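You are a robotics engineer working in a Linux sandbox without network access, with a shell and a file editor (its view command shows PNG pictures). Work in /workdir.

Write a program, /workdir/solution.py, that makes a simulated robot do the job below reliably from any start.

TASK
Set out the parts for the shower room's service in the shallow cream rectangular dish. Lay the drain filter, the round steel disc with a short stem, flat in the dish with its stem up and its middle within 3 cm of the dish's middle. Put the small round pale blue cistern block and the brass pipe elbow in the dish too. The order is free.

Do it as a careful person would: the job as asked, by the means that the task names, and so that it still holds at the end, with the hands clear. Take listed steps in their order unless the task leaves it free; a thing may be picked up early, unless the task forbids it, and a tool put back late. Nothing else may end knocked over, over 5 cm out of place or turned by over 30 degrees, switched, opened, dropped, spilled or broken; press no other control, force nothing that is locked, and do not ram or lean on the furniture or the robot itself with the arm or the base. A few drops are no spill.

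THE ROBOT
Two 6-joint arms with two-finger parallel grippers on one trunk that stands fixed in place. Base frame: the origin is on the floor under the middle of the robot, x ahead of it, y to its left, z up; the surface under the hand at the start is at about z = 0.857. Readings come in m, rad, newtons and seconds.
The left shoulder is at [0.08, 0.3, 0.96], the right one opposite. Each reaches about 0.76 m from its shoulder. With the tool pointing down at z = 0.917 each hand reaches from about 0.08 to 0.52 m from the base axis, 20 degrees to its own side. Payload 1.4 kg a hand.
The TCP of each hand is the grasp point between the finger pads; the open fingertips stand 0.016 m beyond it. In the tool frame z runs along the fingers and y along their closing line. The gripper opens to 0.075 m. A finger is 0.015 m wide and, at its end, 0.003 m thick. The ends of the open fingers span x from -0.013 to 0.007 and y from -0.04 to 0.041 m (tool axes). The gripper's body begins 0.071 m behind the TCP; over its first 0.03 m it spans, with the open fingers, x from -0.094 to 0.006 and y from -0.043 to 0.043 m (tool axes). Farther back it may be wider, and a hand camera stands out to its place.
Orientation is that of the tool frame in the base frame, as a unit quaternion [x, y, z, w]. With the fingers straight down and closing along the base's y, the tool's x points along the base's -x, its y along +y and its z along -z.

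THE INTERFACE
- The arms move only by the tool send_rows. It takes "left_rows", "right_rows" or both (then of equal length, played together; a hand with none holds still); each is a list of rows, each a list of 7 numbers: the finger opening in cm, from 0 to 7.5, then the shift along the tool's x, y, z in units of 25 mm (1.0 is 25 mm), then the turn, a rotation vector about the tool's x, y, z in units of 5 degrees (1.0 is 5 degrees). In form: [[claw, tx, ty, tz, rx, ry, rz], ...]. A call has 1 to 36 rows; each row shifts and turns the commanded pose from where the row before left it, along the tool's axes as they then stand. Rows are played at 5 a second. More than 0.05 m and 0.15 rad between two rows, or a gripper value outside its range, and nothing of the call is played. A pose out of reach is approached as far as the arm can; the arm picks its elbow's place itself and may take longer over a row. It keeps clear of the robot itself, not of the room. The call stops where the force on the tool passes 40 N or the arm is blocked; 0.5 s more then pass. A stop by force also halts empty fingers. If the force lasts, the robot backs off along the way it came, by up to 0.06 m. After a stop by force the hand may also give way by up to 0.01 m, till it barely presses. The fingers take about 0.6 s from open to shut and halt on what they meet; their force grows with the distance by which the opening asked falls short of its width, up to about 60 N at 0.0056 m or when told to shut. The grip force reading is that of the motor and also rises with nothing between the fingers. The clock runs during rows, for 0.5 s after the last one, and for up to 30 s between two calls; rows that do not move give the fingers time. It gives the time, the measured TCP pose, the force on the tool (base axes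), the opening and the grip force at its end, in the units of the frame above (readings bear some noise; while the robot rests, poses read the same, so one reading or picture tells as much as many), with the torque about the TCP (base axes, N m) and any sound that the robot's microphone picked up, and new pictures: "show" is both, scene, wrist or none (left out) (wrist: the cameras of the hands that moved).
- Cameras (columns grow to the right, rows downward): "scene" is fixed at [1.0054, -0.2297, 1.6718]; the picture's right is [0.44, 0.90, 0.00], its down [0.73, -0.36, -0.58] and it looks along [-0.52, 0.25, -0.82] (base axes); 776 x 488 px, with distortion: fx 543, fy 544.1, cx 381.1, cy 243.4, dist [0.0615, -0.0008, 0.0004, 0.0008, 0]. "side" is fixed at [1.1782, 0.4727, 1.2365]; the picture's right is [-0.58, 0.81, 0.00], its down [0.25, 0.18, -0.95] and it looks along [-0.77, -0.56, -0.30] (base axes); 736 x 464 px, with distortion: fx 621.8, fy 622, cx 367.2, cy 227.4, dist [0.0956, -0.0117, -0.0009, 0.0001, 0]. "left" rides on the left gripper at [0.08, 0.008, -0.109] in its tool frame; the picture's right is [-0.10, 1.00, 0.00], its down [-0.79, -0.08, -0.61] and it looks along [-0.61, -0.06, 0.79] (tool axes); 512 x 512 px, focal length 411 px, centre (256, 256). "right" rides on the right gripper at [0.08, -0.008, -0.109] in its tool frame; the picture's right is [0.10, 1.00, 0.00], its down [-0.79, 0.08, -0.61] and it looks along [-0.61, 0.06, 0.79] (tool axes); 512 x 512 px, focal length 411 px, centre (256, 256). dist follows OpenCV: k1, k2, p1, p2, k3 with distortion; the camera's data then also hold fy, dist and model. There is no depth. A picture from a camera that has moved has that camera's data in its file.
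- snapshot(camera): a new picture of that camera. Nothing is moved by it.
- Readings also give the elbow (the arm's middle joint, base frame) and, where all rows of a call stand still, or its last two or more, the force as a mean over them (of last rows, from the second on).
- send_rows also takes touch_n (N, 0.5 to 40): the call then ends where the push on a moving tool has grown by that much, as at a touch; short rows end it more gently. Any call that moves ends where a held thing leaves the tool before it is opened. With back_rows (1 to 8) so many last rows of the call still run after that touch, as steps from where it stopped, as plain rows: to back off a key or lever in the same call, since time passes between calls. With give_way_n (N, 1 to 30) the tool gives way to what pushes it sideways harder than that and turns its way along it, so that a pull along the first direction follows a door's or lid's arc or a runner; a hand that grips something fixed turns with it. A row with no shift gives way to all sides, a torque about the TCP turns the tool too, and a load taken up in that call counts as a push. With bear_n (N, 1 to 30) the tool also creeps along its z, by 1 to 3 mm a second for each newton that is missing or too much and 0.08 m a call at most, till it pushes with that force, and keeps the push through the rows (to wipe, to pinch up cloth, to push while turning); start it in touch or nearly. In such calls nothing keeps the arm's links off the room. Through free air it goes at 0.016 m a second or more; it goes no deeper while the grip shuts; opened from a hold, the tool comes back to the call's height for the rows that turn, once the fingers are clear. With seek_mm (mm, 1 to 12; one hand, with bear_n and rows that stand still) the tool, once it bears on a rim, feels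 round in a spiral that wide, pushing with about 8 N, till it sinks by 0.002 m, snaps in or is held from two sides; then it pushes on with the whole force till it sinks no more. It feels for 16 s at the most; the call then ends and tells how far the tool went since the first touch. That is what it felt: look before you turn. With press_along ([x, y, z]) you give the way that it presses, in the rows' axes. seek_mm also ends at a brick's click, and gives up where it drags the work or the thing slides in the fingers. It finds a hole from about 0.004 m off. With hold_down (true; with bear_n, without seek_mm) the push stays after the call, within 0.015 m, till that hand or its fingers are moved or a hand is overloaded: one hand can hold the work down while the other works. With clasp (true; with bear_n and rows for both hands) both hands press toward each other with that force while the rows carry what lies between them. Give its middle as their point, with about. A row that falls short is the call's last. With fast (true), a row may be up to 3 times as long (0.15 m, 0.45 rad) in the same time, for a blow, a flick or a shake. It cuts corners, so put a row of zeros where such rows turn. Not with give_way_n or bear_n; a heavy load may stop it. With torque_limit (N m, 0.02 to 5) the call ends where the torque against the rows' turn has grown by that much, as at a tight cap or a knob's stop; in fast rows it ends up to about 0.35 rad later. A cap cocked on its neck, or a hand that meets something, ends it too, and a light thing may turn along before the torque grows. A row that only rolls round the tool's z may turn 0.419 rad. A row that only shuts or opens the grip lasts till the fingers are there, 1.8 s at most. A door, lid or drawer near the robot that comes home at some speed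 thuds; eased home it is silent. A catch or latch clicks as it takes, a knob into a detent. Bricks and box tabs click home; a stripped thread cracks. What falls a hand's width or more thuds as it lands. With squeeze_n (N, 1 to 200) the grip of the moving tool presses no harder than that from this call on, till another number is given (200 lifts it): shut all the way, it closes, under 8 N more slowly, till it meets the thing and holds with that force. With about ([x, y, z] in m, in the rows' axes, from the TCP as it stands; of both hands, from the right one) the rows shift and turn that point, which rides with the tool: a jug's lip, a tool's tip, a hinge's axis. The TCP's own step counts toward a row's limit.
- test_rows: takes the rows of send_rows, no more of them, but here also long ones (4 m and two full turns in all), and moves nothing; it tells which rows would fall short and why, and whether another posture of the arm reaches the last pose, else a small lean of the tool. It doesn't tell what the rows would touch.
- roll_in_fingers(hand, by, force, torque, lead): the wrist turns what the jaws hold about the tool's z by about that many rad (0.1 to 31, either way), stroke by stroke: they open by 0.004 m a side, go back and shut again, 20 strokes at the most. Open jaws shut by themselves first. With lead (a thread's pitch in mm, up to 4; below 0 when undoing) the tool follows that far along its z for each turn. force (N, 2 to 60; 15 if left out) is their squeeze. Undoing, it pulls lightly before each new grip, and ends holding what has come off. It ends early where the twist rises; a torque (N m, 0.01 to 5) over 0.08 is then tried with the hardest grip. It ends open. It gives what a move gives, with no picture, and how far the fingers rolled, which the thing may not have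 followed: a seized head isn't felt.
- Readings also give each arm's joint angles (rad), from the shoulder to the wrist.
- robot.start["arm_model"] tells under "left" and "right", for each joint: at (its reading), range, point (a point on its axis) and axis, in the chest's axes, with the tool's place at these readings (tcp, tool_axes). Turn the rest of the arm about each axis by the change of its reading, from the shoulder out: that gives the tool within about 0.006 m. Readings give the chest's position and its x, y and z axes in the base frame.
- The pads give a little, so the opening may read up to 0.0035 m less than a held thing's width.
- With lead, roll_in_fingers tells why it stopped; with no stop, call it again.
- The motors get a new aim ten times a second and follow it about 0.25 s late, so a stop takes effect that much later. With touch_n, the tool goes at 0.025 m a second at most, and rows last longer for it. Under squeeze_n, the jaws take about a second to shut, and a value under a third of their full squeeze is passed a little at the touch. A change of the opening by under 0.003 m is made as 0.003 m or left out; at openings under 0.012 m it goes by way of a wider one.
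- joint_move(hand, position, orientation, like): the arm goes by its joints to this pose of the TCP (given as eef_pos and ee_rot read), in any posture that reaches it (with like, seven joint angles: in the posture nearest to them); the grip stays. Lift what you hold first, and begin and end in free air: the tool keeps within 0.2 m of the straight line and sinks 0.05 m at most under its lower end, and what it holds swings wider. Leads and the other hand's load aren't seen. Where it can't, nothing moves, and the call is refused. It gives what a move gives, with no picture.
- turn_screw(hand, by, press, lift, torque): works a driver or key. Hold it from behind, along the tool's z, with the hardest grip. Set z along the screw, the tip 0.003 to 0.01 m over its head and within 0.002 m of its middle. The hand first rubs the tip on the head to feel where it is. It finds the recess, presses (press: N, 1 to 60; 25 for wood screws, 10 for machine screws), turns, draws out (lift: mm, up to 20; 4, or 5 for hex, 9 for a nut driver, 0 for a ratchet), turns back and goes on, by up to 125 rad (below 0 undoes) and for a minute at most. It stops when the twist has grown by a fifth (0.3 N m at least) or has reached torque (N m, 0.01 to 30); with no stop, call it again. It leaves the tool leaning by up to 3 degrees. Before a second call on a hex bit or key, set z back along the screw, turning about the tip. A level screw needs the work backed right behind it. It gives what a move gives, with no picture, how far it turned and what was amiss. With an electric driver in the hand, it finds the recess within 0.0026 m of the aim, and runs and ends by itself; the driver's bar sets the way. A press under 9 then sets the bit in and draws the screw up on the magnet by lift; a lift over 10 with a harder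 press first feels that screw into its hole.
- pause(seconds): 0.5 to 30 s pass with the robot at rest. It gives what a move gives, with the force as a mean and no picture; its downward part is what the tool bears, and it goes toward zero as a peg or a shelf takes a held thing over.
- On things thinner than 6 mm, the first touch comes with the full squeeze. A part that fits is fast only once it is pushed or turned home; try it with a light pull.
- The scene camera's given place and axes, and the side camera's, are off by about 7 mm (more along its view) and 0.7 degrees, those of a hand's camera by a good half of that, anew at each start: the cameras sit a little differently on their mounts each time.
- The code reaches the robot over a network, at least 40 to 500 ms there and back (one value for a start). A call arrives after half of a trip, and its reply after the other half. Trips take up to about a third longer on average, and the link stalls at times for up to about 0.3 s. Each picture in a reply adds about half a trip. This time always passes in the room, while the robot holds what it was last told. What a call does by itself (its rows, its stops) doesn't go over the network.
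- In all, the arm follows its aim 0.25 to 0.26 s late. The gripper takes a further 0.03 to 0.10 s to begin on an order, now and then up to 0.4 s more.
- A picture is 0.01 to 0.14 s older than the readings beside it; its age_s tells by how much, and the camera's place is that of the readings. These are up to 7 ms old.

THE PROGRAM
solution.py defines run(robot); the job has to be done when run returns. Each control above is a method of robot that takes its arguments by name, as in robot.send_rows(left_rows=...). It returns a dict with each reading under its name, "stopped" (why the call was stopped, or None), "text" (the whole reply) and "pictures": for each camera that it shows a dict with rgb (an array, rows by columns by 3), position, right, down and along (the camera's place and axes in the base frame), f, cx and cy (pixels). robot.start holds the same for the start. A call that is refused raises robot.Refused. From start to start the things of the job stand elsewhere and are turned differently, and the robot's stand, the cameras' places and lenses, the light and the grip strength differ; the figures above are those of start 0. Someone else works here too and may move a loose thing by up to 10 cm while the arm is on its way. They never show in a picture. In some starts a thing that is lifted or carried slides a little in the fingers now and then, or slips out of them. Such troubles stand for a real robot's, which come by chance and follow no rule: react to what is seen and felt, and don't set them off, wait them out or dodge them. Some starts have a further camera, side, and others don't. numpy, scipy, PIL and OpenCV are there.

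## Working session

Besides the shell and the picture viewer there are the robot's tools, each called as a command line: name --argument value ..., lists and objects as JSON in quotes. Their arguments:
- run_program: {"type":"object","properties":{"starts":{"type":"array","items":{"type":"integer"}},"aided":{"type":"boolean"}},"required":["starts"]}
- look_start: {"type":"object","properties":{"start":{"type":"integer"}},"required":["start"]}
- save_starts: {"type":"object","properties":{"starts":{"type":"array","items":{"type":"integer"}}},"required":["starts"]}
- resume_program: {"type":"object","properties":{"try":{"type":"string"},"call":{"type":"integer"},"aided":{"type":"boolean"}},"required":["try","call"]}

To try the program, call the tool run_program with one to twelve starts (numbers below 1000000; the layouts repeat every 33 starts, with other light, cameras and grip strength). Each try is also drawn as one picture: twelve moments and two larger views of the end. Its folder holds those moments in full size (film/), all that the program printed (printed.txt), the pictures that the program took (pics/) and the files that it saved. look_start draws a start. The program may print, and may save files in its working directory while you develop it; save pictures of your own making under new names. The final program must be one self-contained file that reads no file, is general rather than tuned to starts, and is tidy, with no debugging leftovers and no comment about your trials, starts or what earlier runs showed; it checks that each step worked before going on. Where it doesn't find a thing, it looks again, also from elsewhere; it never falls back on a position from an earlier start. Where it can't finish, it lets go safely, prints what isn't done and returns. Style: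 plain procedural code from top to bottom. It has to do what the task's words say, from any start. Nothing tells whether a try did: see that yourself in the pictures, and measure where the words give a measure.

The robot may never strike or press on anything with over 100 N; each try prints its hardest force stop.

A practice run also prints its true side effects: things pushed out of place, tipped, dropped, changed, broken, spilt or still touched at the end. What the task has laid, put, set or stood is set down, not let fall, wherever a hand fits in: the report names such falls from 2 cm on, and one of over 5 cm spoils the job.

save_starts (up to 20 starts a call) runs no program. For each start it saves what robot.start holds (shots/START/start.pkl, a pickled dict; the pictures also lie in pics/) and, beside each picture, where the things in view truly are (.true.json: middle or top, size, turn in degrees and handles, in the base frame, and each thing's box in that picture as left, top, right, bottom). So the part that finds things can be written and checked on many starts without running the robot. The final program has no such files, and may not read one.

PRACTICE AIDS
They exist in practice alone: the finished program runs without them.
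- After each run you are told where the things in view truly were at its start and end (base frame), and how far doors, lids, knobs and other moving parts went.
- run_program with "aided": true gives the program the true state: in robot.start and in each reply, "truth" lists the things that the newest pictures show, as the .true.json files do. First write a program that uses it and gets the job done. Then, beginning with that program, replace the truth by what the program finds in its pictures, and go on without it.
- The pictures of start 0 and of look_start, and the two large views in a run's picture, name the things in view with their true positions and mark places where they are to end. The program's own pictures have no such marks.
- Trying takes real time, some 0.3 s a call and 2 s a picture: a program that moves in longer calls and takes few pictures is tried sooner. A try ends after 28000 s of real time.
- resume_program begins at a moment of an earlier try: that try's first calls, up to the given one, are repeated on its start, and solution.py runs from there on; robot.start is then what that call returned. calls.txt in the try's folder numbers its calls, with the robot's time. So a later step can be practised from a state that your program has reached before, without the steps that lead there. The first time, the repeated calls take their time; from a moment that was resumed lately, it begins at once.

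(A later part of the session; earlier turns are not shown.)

View /workdir/view/a.png

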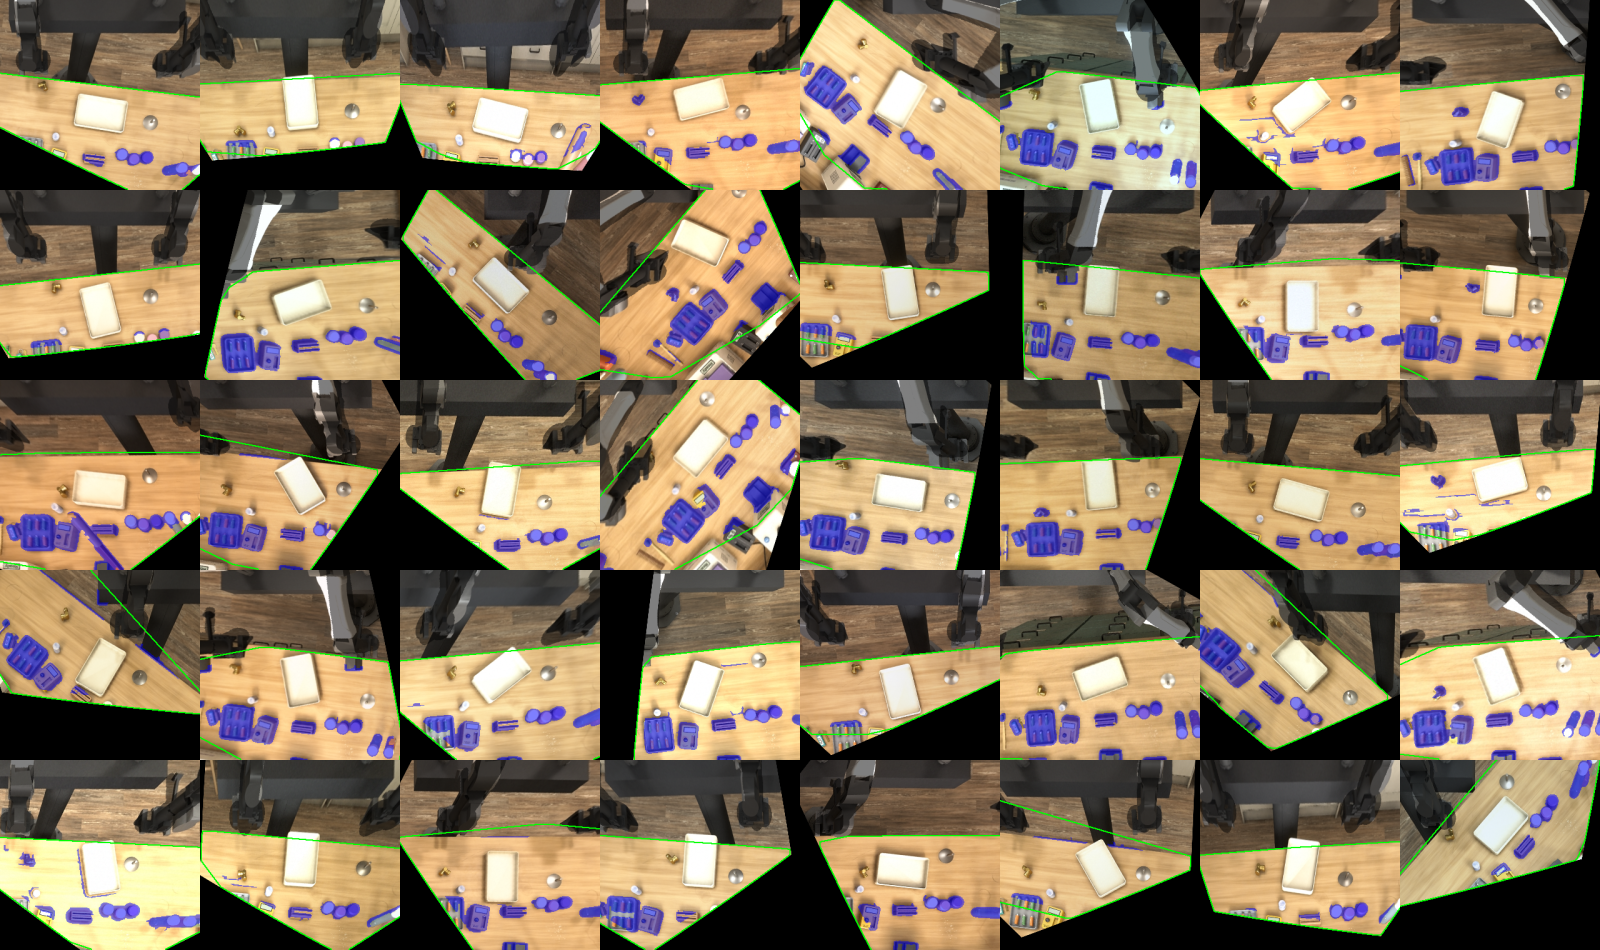

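```bash
cd /workdir; ls -R src tools | head -50; wc -l src/*.py; cat src/a_vision.py
```

```text
src:
a_vision.py
b_find.py
c_arm.py
d_survey.py

tools:
__pycache__
common.py
exp.py
kin.py
mont.py
summ.py
test_scene.py

tools/__pycache__:
exp.cpython-313.pyc
  261 src/a_vision.py
   64 src/b_find.py
  197 src/c_arm.py
   95 src/d_survey.py
  617 total
import cv2
import numpy as np
from scipy.spatial.transform import Rotation

UP = np.array([0.0, 0.0, 1.0])

SHOULDER = {"left": np.array([0.06, 0.3, 0.96]), "right": np.array([0.06, -0.3, 0.96])}
SHOULDER_OUT, UPPER_ARM, FOREARM, WRIST_LINK = 0.02, 0.264, 0.2522, 0.074
STRETCHED = 0.5145
WRIST_IN_TOOL = np.array([-0.044, 0.0, -0.1663])
JOINT_RANGE = np.array([[-2.4, -1.4, 0.14, -1.26, -1.45, -1.88], [2.4, 2.0, 2.7, 1.72, 1.45, 1.88]])
FRICTION_LAG = np.array([0.003, 0.011, 0.010, 0.007, 0.004, 0.004])
WIDE_OPEN = 0.075
FINGER_PLATE = np.array([(0.007, -0.055), (0.007, 0.016), (-0.006, 0.016), (-0.055, -0.03), (-0.094, -0.047)])
FINGER_THICKNESS = ((-0.05, -0.036, -0.012, 0.016), (0.028, 0.018, 0.008, 0.003))
TABLE_GUESS = 0.857
PARTS = ("filter", "elbow", "block")
RANGE = 0.86
GRID_LOW, GRID_HIGH, CELL = (-0.3, -1.2), (1.0, 1.2), 0.003

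# ---------------------------------------------------------------- shapes (m)

# The parts are made of cylinders (end, end, radius); their origin is on the surface they lie on.
CYLINDERS = {
    "filter": [((0, 0, 0.0005), (0, 0, 0.002), 0.0360), ((0, 0, 0.010), (0, 0, 0.0295), 0.006)],
    "block": [((0, 0, 0.0006), (0, 0, 0.0232), 0.0166)],
    "elbow": [
        ((-0.009, -0.009, 0.0), (-0.009, -0.009, 0.0206), 0.0088),
        ((-0.009, -0.009, 0.01), (0.011, -0.009, 0.01), 0.0087),
        ((-0.009, -0.009, 0.01), (-0.009, 0.011, 0.01), 0.0087),
        ((0.011, -0.009, 0.01), (0.021, -0.009, 0.01), 0.0098),
        ((-0.009, 0.011, 0.01), (-0.009, 0.021, 0.01), 0.0098),
    ],
}
DISH_HALF = np.array([0.120, 0.075])
DISH_CORNER = 0.014
DISH_TAPER = 0.002
DISH_WALL = 0.004
DISH_FLOOR = 0.0045
RADIUS = {"dish": 0.14, "filter": 0.037, "block": 0.017, "elbow": 0.028}
HEIGHT = {"dish": 0.020, "filter": 0.030, "block": 0.024, "elbow": 0.021}

# The least edge match that counts as a find, and the range of each part's colour less the counter's.
MATCH = {"filter": 0.45, "block": 0.5, "elbow": 0.28}
COLOUR = {
    "filter": ((-0.7, -0.7, -0.85), (0.4, 0.3, -0.1)),
    "block": ((-0.2, -0.9, -1.3), (0.7, 0.1, -0.4)),
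    "elbow": ((-0.8, -0.35, -0.15), (0.2, 0.35, 0.7)),
}

# A finger's outline as the hand camera sees it (tool axes, y counted from the pad).
FINGER_OUTLINE = np.array([
    (-0.040, 0.0030, -0.018), (-0.022, 0.0014, 0.0), (-0.006, 0.0006, 0.016), (0.007, 0.0003, 0.016),
    (0.007, 0.0029, 0.016), (0.007, 0.0057, 0.0), (0.007, 0.0080, -0.012), (0.007, 0.0131, -0.024),
    (0.007, 0.0181, -0.036)])


# ---------------------------------------------------------------- geometry

def unit(v):
    return v / np.maximum(np.linalg.norm(v, axis=-1, keepdims=True), 1e-12)


def turn(rotvec):
    return Rotation.from_rotvec(rotvec).as_matrix()


def turn_between(a, b):
    """Rotation vector, in the axes of a, that leads from orientation a to b."""
    return Rotation.from_matrix(a.T @ b).as_rotvec()


def ring(count):
    angle = (np.arange(count) + 0.5) * 2 * np.pi / count
    return np.c_[np.cos(angle), np.sin(angle), np.zeros(count)]


def along_polyline(corners, step):
    """Evenly spaced points on a polyline, and its direction at each."""
    lengths = np.linalg.norm(np.diff(corners, axis=0), axis=1)
    marks = np.r_[0, np.cumsum(lengths)]
    s = np.arange(step / 2, marks[-1], step)
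    piece = np.searchsorted(marks, s) - 1
    direction = unit(np.diff(corners, axis=0))[piece]
    return corners[piece] + (s - marks[piece])[:, None] * direction, direction


def dish_outline(step):
    corners = ring(24) * DISH_CORNER + np.sign(ring(24)) * np.r_[DISH_HALF - DISH_CORNER, 0]
    return along_polyline(np.r_[corners, corners[:1]], step)


def inside_cylinder(points, cylinder):
    a, b, radius = map(np.array, cylinder)
    s = (points - a) @ unit(b - a)
    off_axis = np.sum((points - a) ** 2, axis=-1) - s ** 2
    return (s > 0) & (s < np.linalg.norm(b - a)) & (off_axis < radius ** 2)


def cylinder_edges(cylinder, eye, step):
    """The rims and flanks of a cylinder that face the eye: points and directions."""
    a, b, radius = map(np.array, cylinder)
    axis = unit(b - a)
    side = unit(np.cross(axis, eye - a))
    front = np.cross(side, axis)
    spokes = ring(int(2 * np.pi * radius / step)) @ np.array([front, side, axis])
    edges = []
    for end, outward in ((a, -axis), (b, axis)):
        rim = end + radius * spokes
        seen = (np.sum((eye - rim) * spokes, axis=1) > 0) | ((eye - end) @ outward > 0)
        edges.append((rim[seen], np.cross(axis, spokes[seen])))
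    lean = min(1.0, radius / max((eye - a) @ front, 1e-6))
    for sign in (-1, 1):
        flank = radius * (lean * front + sign * np.sqrt(1 - lean ** 2) * side)
        edges.append(along_polyline(np.array([a, b]) + flank, step))
    return map(np.vstack, zip(*edges))


def visible_edges(name, eye):
    """Points and directions of the edges of a shape, seen from eye (all in its own frame)."""
    if name == "fingers":
        points, direction = along_polyline(FINGER_OUTLINE + [0, 0.0375, 0], 0.001)
        return np.r_[points, points * [1, -1, 1]], np.r_[direction, direction * [1, -1, 1]]
    if name == "dish":
        points, direction = dish_outline(0.005)
        outward = np.cross(direction, UP)
        near = np.sum((eye - points) * outward, axis=1) > 0
        rim = points + UP * HEIGHT["dish"] - DISH_WALL / 2 * outward * near[:, None]
        return np.r_[rim, (points - DISH_TAPER * outward)[near]], np.r_[direction, direction[near]]
    edges = []
    for cylinder in CYLINDERS[name]:
        points, direction = cylinder_edges(cylinder, eye, 0.0016)
        rays = points[:, None] + np.arange(0.0005, 0.05, 0.002)[:, None] * unit(eye - points)[:, None]
        seen = np.ones(len(points), bool)
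        for other in CYLINDERS[name]:
            if other is not cylinder:
                seen &= ~inside_cylinder(rays, other).any(axis=1)
        edges.append((points[seen], direction[seen]))
    return tuple(map(np.vstack, zip(*edges)))


# ---------------------------------------------------------------- cameras

def camera_of(picture):
    axes = Rotation.from_matrix(np.array([picture[k] for k in ("right", "down", "along")]).T)
    return {
        "rgb": np.ascontiguousarray(picture["rgb"], np.uint8),
        "pos": np.array(picture["position"], float),
        "rot": axes.as_matrix(),
        "focal": np.array([picture["f"], picture.get("fy", picture["f"])], float),
        "centre": np.array([picture["cx"], picture["cy"]], float),
        "dist": np.array(picture.get("dist", np.zeros(5)), float),
    }


def project(cam, points):
    local = (points - cam["pos"]) @ cam["rot"]
    depth = np.maximum(local[..., 2], 1e-3)
    x, y = np.clip(local[..., 0] / depth, -2, 2), np.clip(local[..., 1] / depth, -2, 2)
    k1, k2, p1, p2, k3 = cam["dist"]
    r = x * x + y * y
    gain = 1 + r * (k1 + r * (k2 + r * k3))
    bent = [x * gain + 2 * p1 * x * y + p2 * (r + 2 * x * x), y * gain + p1 * (r + 2 * y * y) + 2 * p2 * x * y]
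    return np.stack(bent, axis=-1) * cam["focal"] + cam["centre"]


def sample(image, pixels, border=cv2.BORDER_REPLICATE):
    """Image values at an array of pixel positions."""
    grid = np.float32(pixels if pixels.ndim == 3 else pixels[None])
    values = cv2.remap(image, grid, None, cv2.INTER_LINEAR, borderMode=border)
    return values if pixels.ndim == 3 else values[0]


def contrast_image(rgb):
    """Log brightness and two log colour ratios, weighted so that colour edges outweigh shadows."""
    r, g, b = cv2.split(np.log(cv2.GaussianBlur(np.float32(rgb), (0, 0), 0.7) + 25))
    return cv2.merge([(r + g + b) / 3, 3 * (r - g), 2 * ((r + g) / 2 - b)])


def outline_in(cam, name, pos, rot):
    """A shape's visible edge points (own frame), with their pixels and pixel normals."""
    points, direction = visible_edges(name, (cam["pos"] - pos) @ rot)
    pixels = project(cam, pos + points @ rot.T)
    tangent = unit(project(cam, pos + (points + 1e-4 * direction) @ rot.T) - pixels)
    return points, pixels, tangent[:, ::-1] * [1, -1]


def refine(cam, name, pos, rot, loose_pos, loose_rot, reaches):
    """Pull a shape's edges onto the picture's edges, searching so many pixels in each round.

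    loose_pos and loose_rot are the expected errors of the given pose, per base axis."""
    def placed(change, points):
        return project(cam, pos + change[:3] + points @ (turn(change[3:]) @ rot).T)

    change = np.zeros(6)
    prior = np.diag(1 / np.r_[loose_pos, loose_rot] ** 2)
    for reach in reaches:
        points, pixels, normal = outline_in(cam, name, pos + change[:3], turn(change[3:]) @ rot)
        steps = np.arange(-reach - 0.5, reach + 0.6, 0.25)
        lines = pixels[:, None] + steps[:, None] * normal[:, None]
        sideways = (normal[:, ::-1] * [1, -1])[:, None]
        profile = sum(sample(cam["contrast"], lines + k * sideways) for k in (-1, 0, 1)) / 3
        slope = np.linalg.norm(profile[:, 4:] - profile[:, :-4], axis=2)
        best = np.argmax(slope * np.exp(-(steps[2:-2] / reach) ** 2 / 4), axis=1)
        offset, strength = steps[2:-2][best], slope.max(axis=1)
        trust = sample(cam["clear"], pixels, cv2.BORDER_CONSTANT) * strength ** 2 / (strength ** 2 + 0.05 ** 2)
        trust = trust * (np.abs(offset) < reach)
        jacobian = np.array([np.sum((placed(change + 1e-5 * e, points) - pixels) * normal, axis=1)
                             for e in np.eye(6)]).T / 1e-5
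        step = np.zeros(6)
        for _ in range(4):
            weight = 0.3 * trust / (1 + ((offset - jacobian @ step) / (0.3 * reach)) ** 2)
            step = np.linalg.solve((jacobian.T * weight) @ jacobian + prior,
                                   (jacobian.T * weight) @ offset - prior @ change)
        change += step
    cam["dbg"] = (points, offset - jacobian @ step, trust, normal, (jacobian.T * weight) @ jacobian + prior)
    return pos + change[:3], turn(change[3:]) @ rot


def close_up(cam, point, half_width, scale):
    """The picture redrawn as if aimed at point, at scale metres per pixel, with its edge field."""
    along = unit(point - cam["pos"])
    right = unit(np.cross(along, UP))
    focal = np.linalg.norm(point - cam["pos"]) / scale
    half = int(half_width / scale)
    view = {"pos": cam["pos"], "rot": np.c_[right, np.cross(along, right), along],
            "focal": focal, "centre": half, "dist": np.zeros(5)}
    v, u = np.mgrid[-half:half + 1, -half:half + 1] / focal
    pixels = project(cam, cam["pos"] + np.dstack([u, v, np.ones_like(u)]) @ view["rot"].T)
    blur = max(0.3, 0.6 * cam["focal"][0] / focal)
    image = sample(cv2.GaussianBlur(cam["contrast"], (0, 0), blur), pixels)
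    gx, gy = cv2.Sobel(image, -1, 1, 0) / 8, cv2.Sobel(image, -1, 0, 1) / 8
    xx, yy, xy = (gx * gx).sum(axis=2), (gy * gy).sum(axis=2), (gx * gy).sum(axis=2)
    gain = sample(cam["clear"], pixels, cv2.BORDER_CONSTANT) / (xx + yy + 0.05 ** 2)
    view["edges"] = np.dstack([(xx - yy) * gain, 2 * xy * gain])
    return view


def doubled(normal):
    return np.c_[normal[:, 0] ** 2 - normal[:, 1] ** 2, 2 * normal[:, 0] * normal[:, 1]]


def search(cam, name, pos, rots, radius, depths=(1.0,)):
    """The pose within radius of pos, among the given turns and depth ratios, whose edges match best."""
    scale = 0.002 if name == "dish" else 0.0011
    middle = pos + UP * HEIGHT[name] / 2
    view = close_up(cam, middle, radius + (RADIUS[name] + 0.01) / min(depths), scale)
    best = (-np.inf, pos, rots[0])
    for rot in rots:
        _, pixels, normal = outline_in(view, name, middle - rot[:, 2] * HEIGHT[name] / 2, rot)
        for depth in depths:
            cells = np.round((pixels - view["centre"]) / depth).astype(int)
            half = min(np.abs(cells).max(), view["centre"])
            cells = np.clip(cells, -half, half) + half
            pattern = np.zeros((2 * half + 1, 2 * half + 1, 2), np.float32)
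            np.add.at(pattern, (cells[:, 1], cells[:, 0]), doubled(normal) / len(cells))
            _, score, _, corner = cv2.minMaxLoc(cv2.matchTemplate(view["edges"], pattern, cv2.TM_CCORR))
            if score > best[0]:
                local = np.r_[np.add(corner, half - view["centre"]), view["focal"]] * scale * depth
                best = (score, cam["pos"] + view["rot"] @ local - rot[:, 2] * HEIGHT[name] / 2, rot)
    return best
```

```bash
cd /workdir; cat src/b_find.py; cat src/c_arm.py
```

```text
from a_vision import *  #DEV


# ---------------------------------------------------------------- finding things

def yawed(angles, rot=np.eye(3)):
    return turn(np.outer(angles, UP)) @ rot


def table_grid(height):
    x, y = np.mgrid[GRID_LOW[0]:GRID_HIGH[0]:CELL, GRID_LOW[1]:GRID_HIGH[1]:CELL]
    return np.dstack([x, y, np.full(x.shape, height)])


def ring_mean(image, inner, outer):
    count = int(outer / CELL) + 1
    distance = np.hypot(*np.mgrid[-count:count + 1, -count:count + 1]) * CELL
    kernel = np.float32((distance >= inner) & (distance <= outer))
    return cv2.filter2D(image, -1, kernel / kernel.sum())


def likely_places(cam, name, table_z, count):
    """Places within the arms' range whose colours stand out the way the thing's do."""
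    grid = table_grid(table_z + HEIGHT[name] / 3)
    pixels = project(cam, grid)
    bright, _, yellow = cv2.split(sample(cam["contrast"], pixels))
    if name == "dish":
        response = ring_mean(2 * bright - yellow, 0, 0.065)
    else:
        tone = yellow - 0.5 * bright if name == "elbow" else -yellow
        size = RADIUS[name]
        response = ring_mean(tone, 0, 0.7 * size) - ring_mean(tone, size + 0.008, size + 0.018)
    distance = np.min([np.linalg.norm(grid[..., :2] - base[:2], axis=2) for base in SHOULDER.values()], axis=0)
    response[(distance > RANGE) | (sample(cam["clear"], pixels, cv2.BORDER_CONSTANT) < 0.5)] = -np.inf
    places = []
    while len(places) < count and np.isfinite(response.max()):
        row, column = np.unravel_index(np.argmax(response), response.shape)
        places.append(np.r_[grid[row, column, :2], table_z])
        cv2.circle(response, (int(column), int(row)), int(np.clip(RADIUS[name], 0.03, 0.08) / CELL), -np.inf, -1)
    return places


def silhouette(cam, name, pos, rot):
    mask = np.zeros(cam["clear"].shape, np.uint8)
    if name == "dish":
        pieces = [visible_edges(name, (cam["pos"] - pos) @ rot)[0]]
    else:
        pieces = [next(cylinder_edges(c, (cam["pos"] - pos) @ rot, 0.003)) for c in CYLINDERS[name]]
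    for points in pieces:
        pixels = np.round(project(cam, pos + points @ rot.T)).astype(np.int32)
        cv2.fillConvexPoly(mask, cv2.convexHull(pixels), 1)
    return mask


def grown(mask, pixels):
    return cv2.dilate(mask, cv2.getStructuringElement(cv2.MORPH_ELLIPSE, (2 * pixels + 1, 2 * pixels + 1)))


def edge_score(cam, name, pos, rot):
    """How well the unhidden edges of a placed shape lie on the picture's edges: 0 by chance, 1 at best."""
    view = close_up(cam, pos + UP * HEIGHT[name] / 2, 1.3 * RADIUS[name] + 0.015, 0.002 if name == "dish" else 0.0011)
    points, pixels, normal = outline_in(view, name, pos, rot)
    shown = sample(cam["clear"], project(cam, pos + points @ rot.T), cv2.BORDER_CONSTANT).mean()
    return np.sum(sample(view["edges"], pixels) * doubled(normal)) / len(points) / max(shown, 0.7)
from b_find import *  #DEV


# ---------------------------------------------------------------- the arms

def about(axis, angle):
    return turn(np.multiply.outer(angle, np.eye(3)[axis]))


def heading(v):
    return np.arctan2(v[..., 1], v[..., 0])


def level(azimuth):
    return np.stack([np.cos(azimuth), np.sin(azimuth), 0 * azimuth], axis=-1)


def wrapped(angle):
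    return (angle + np.pi) % (2 * np.pi) - np.pi


def leaning(azimuth, tilt, bank=0.0):
    """Tool axes with the fingers swung by tilt from straight down toward azimuth, then banked."""
    return about(2, azimuth) @ about(0, bank) @ about(1, np.pi - tilt)


def joints_for(hand, pos, rot):
    """Joint angles for tool poses, and the reach to spare. Too far a pose is drawn in at its height."""
    wrist = pos + rot @ WRIST_IN_TOOL - SHOULDER[hand]
    swing = heading(wrist)
    local = about(2, -swing) @ rot
    pitch = np.arctan2(local[..., 0, 2], local[..., 2, 2]) % (2 * np.pi)
    yaw = -np.arcsin(np.clip(local[..., 1, 2], -1, 1))
    roll = np.arctan2(local[..., 1, 0], local[..., 1, 1])
    out = np.hypot(wrist[..., 0], wrist[..., 1]) - SHOULDER_OUT - WRIST_LINK * np.sin(pitch)
    up = wrist[..., 2] - WRIST_LINK * np.cos(pitch)
    spare = np.sqrt(np.maximum(STRETCHED ** 2 - up ** 2, 0)) - out
    out = out + np.minimum(spare, 0)
    cosine = (out ** 2 + up ** 2 - UPPER_ARM ** 2 - FOREARM ** 2) / (2 * UPPER_ARM * FOREARM)
    bend = np.arccos(np.clip(cosine, -1, 1))
    lift = np.arctan2(out, up) - np.arctan2(FOREARM * np.sin(bend), UPPER_ARM + FOREARM * np.cos(bend))
    return np.stack([swing, lift, bend, pitch - lift - bend, yaw, roll], axis=-1), spare


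def arm_at(hand, joints):
    """The arm's chain of points from the shoulder to the TCP, and the tool's axes."""
    swing = about(2, joints[0])
    pitches = np.cumsum(joints[1:4])
    rot = swing @ about(1, pitches[2]) @ about(0, joints[4]) @ about(2, joints[5])
    links = (swing @ about(1, pitches) @ UP) * np.array([[UPPER_ARM], [FOREARM], [WRIST_LINK]])
    chain = np.cumsum([SHOULDER[hand] + SHOULDER_OUT * swing[:, 0], *links, -rot @ WRIST_IN_TOOL], axis=0)
    return chain, rot


def read_pose(job, hand):
    return np.array(job["now"][hand + "_eef_pos"]), Rotation.from_quat(job["now"][hand + "_ee_rot"]).as_matrix()


def tool_pose(job, hand):
    """The tool's pose, with the twist that its camera has shown."""
    pos, rot = read_pose(job, hand)
    return pos, rot @ job[hand]["twist"]


def send(job, hand, poses, **options):
    """Play commanded poses. False if the call ended early."""
    arm = job[hand]
    for first in range(0, len(poses), 36):
        rows = []
        for pos, rot in poses[first:first + 36]:
            shift = (pos - arm["aim"][0]) @ arm["aim"][1] / 0.025
            swing = np.degrees(turn_between(arm["aim"][1], rot)) / 5
            rows.append([float(v) for v in (100 * arm["opening"], *shift, *swing)])
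            arm["aim"] = pos, rot
        job["now"] = job["robot"].send_rows(**{hand + "_rows": rows}, **options)
        if job["now"]["stopped"] or "out of reach" in job["now"]["text"]:
            arm["aim"] = read_pose(job, hand)
            return False
    return True


def path_between(hand, start, goal, fractions, straight):
    """Poses from start to goal, in a straight line or on an arc round the shoulder."""
    ends = [pos - SHOULDER[hand] for pos, _ in (start, goal)]
    sweep = 0.0 if straight else wrapped(heading(ends[1]) - heading(ends[0]))
    back, forth = about(2, -sweep), about(2, sweep * fractions)
    places = ends[0] + np.outer(fractions, back @ ends[1] - ends[0])
    turns = start[1] @ turn(np.outer(fractions, turn_between(start[1], back @ goal[1])))
    return SHOULDER[hand] + np.einsum("nij,nj->ni", forth, places), forth @ turns


def move(job, hand, pos, rot, speed=0.12, within=None, straight=True, learn=True):
    """Move the tool, aiming each joint ahead by its friction lag; correct till within that distance."""
    arm = job[hand]
    goal = pos, rot @ arm["twist"].T
    lag = arm["lag"].copy()
    for attempt in range(4 if within else 1):
        start = read_pose(job, hand)
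        length = max(np.linalg.norm(pos - start[0]), 0.3 * np.linalg.norm(turn_between(start[1], goal[1])))
        count = int(np.ceil(length / speed * 5)) + 1
        fractions = (1 - np.cos(np.linspace(0, np.pi, count + 1))) / 2
        joints = np.clip(joints_for(hand, *path_between(hand, start, goal, fractions, straight))[0], *JOINT_RANGE)
        way, poses = np.zeros(6), []
        for before, after in zip(joints, joints[1:]):
            way = np.clip(way + (after - before) / 0.002, -1, 1)
            aim = np.clip(after + lag[0] * (1 - way) / 2 + lag[1] * (1 + way) / 2, *JOINT_RANGE)
            chain, axes = arm_at(hand, aim)
            poses.append((chain[-1], axes))
        if not send(job, hand, poses):
            return False
        trailing = np.clip(aim - joints_for(hand, *read_pose(job, hand))[0], -0.04, 0.04)
        driven = np.array([way == -1, way == 1])
        if joints[-1, 2] > 0.5:
            lag += 0.7 * driven * (trailing - lag)
        if learn and attempt == 0:
            arm["lag"] = lag.copy()
        miss = np.linalg.norm(arm_at(hand, joints[-1])[0][-1] - read_pose(job, hand)[0])
        LOG(job, "   move", hand, pos.round(3), ((read_pose(job, hand)[0] - pos) * 1000).round(1), (lag * 1000).round().astype(int).tolist())  #DEV
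        if within and miss < within:
            break
    return True


def set_fingers(job, hand, opening, **options):
    job[hand]["opening"] = min(opening, WIDE_OPEN)
    return send(job, hand, [job[hand]["aim"]] * 3, **options)


def finger_points(opening):
    """Points on both faces of one finger, and of the other (tool axes)."""
    x, z = np.r_[FINGER_PLATE, along_polyline(FINGER_PLATE, 0.011)[0]].T
    thickness = np.interp(z, *FINGER_THICKNESS)
    one = np.r_[np.c_[x, 0 * z, z], np.c_[x, thickness, z]] + [0, opening / 2, 0]
    return one, one * [1, -1, 1]


def body_points(job, hand):
    """Points on the gripper's body, and on the hand camera and its stalk (tool axes)."""
    lens, axes = job[hand]["camera_box"]
    cube = np.mgrid[-1:2, -1:2, -1:2].reshape(3, -1).T
    box = lens + (cube * 0.0115 - [0, 0, 0.013]) @ axes.T
    stalk = box.mean(axis=0) - np.outer(np.arange(0.02, 0.09, 0.012), [1, 0, 0])
    return np.r_[box, stalk, cube * [0.05, 0.045, 0.008] + [-0.044, 0, -0.07]]


# ---------------------------------------------------------------- looking

def prepared(picture):
    cam = camera_of(picture)
    cam["contrast"] = contrast_image(cam["rgb"])
    cam["clear"] = np.ones(cam["rgb"].shape[:2], np.float32)
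    return cam


def hide_arm(cam, clear, hand, pos, rot):
    """Blank the pixels that an arm covers in a fixed camera's picture."""
    chain, axes = arm_at(hand, joints_for(hand, pos, rot)[0])
    palm = pos + axes @ [-0.044, 0, -0.06]
    parts = [(chain[:4], 0.042), ([chain[3], palm], 0.045), ([palm, pos], 0.04),
             ([palm - 0.05 * axes[:, 1], palm + 0.05 * axes[:, 1]], 0.04),
             (pos + np.array([[0, 0, -0.12], [0.1, 0, -0.12]]) @ axes.T, 0.015)]
    for line, radius in parts:
        for point in along_polyline(np.array(line), 0.012)[0]:
            size = radius * cam["focal"][0] / np.linalg.norm(point - cam["pos"])
            cv2.circle(clear, tuple(int(v) for v in project(cam, point)), int(size), 0, -1)


def fixed_view(job, camera="scene"):
    cam = prepared(job["robot"].snapshot(camera=camera)["pictures"][camera])
    for hand in SHOULDER:
        hide_arm(cam, cam["clear"], hand, *read_pose(job, hand))
    return cam


def measure_mount(job, hand, cam):
    """Note where the hand camera sits on the tool, from how it sees the open fingers."""
    pos, rot = refine(cam, "fingers", *read_pose(job, hand), [0.005] * 3, [0.007] * 3, (20, 14, 8, 5, 3, 2))
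    swing = turn_between(job[hand]["camera_box"][1], rot.T @ cam["rot"])
    job[hand]["mounts"].append(np.r_[(cam["pos"] - pos) @ rot, swing])


def hand_view(job, hand):
    """A new picture of a hand's camera, placed by its measured mount, with the fingers blanked."""
    cam = prepared(job["robot"].snapshot(camera=hand)["pictures"][hand])
    opening = job["now"][hand + "_opening"]
    if opening > WIDE_OPEN - 0.0005:
        measure_mount(job, hand, cam)
    mount = np.median(job[hand]["mounts"], axis=0)
    pos, rot = tool_pose(job, hand)
    cam["pos"], cam["rot"] = pos + rot @ mount[:3], rot @ job[hand]["camera_box"][1] @ turn(mount[3:])
    outline = np.r_[FINGER_OUTLINE, [[0.007, 0.03, -0.05], [-0.09, 0.03, -0.06], [-0.09, 0.003, -0.06]]]
    for side in (-1, 1):
        pixels = project(cam, pos + ((outline + [0, opening / 2, 0]) * [1, side, 1]) @ rot.T)
        cv2.fillPoly(cam["clear"], [np.round(pixels).astype(np.int32)], 0)
    cam["clear"][int(project(cam, pos + rot @ [0.007, 0, -0.05])[1]):] = 0
    cam["clear"] = cv2.erode(cam["clear"], np.ones((9, 9)))
    return cam
```

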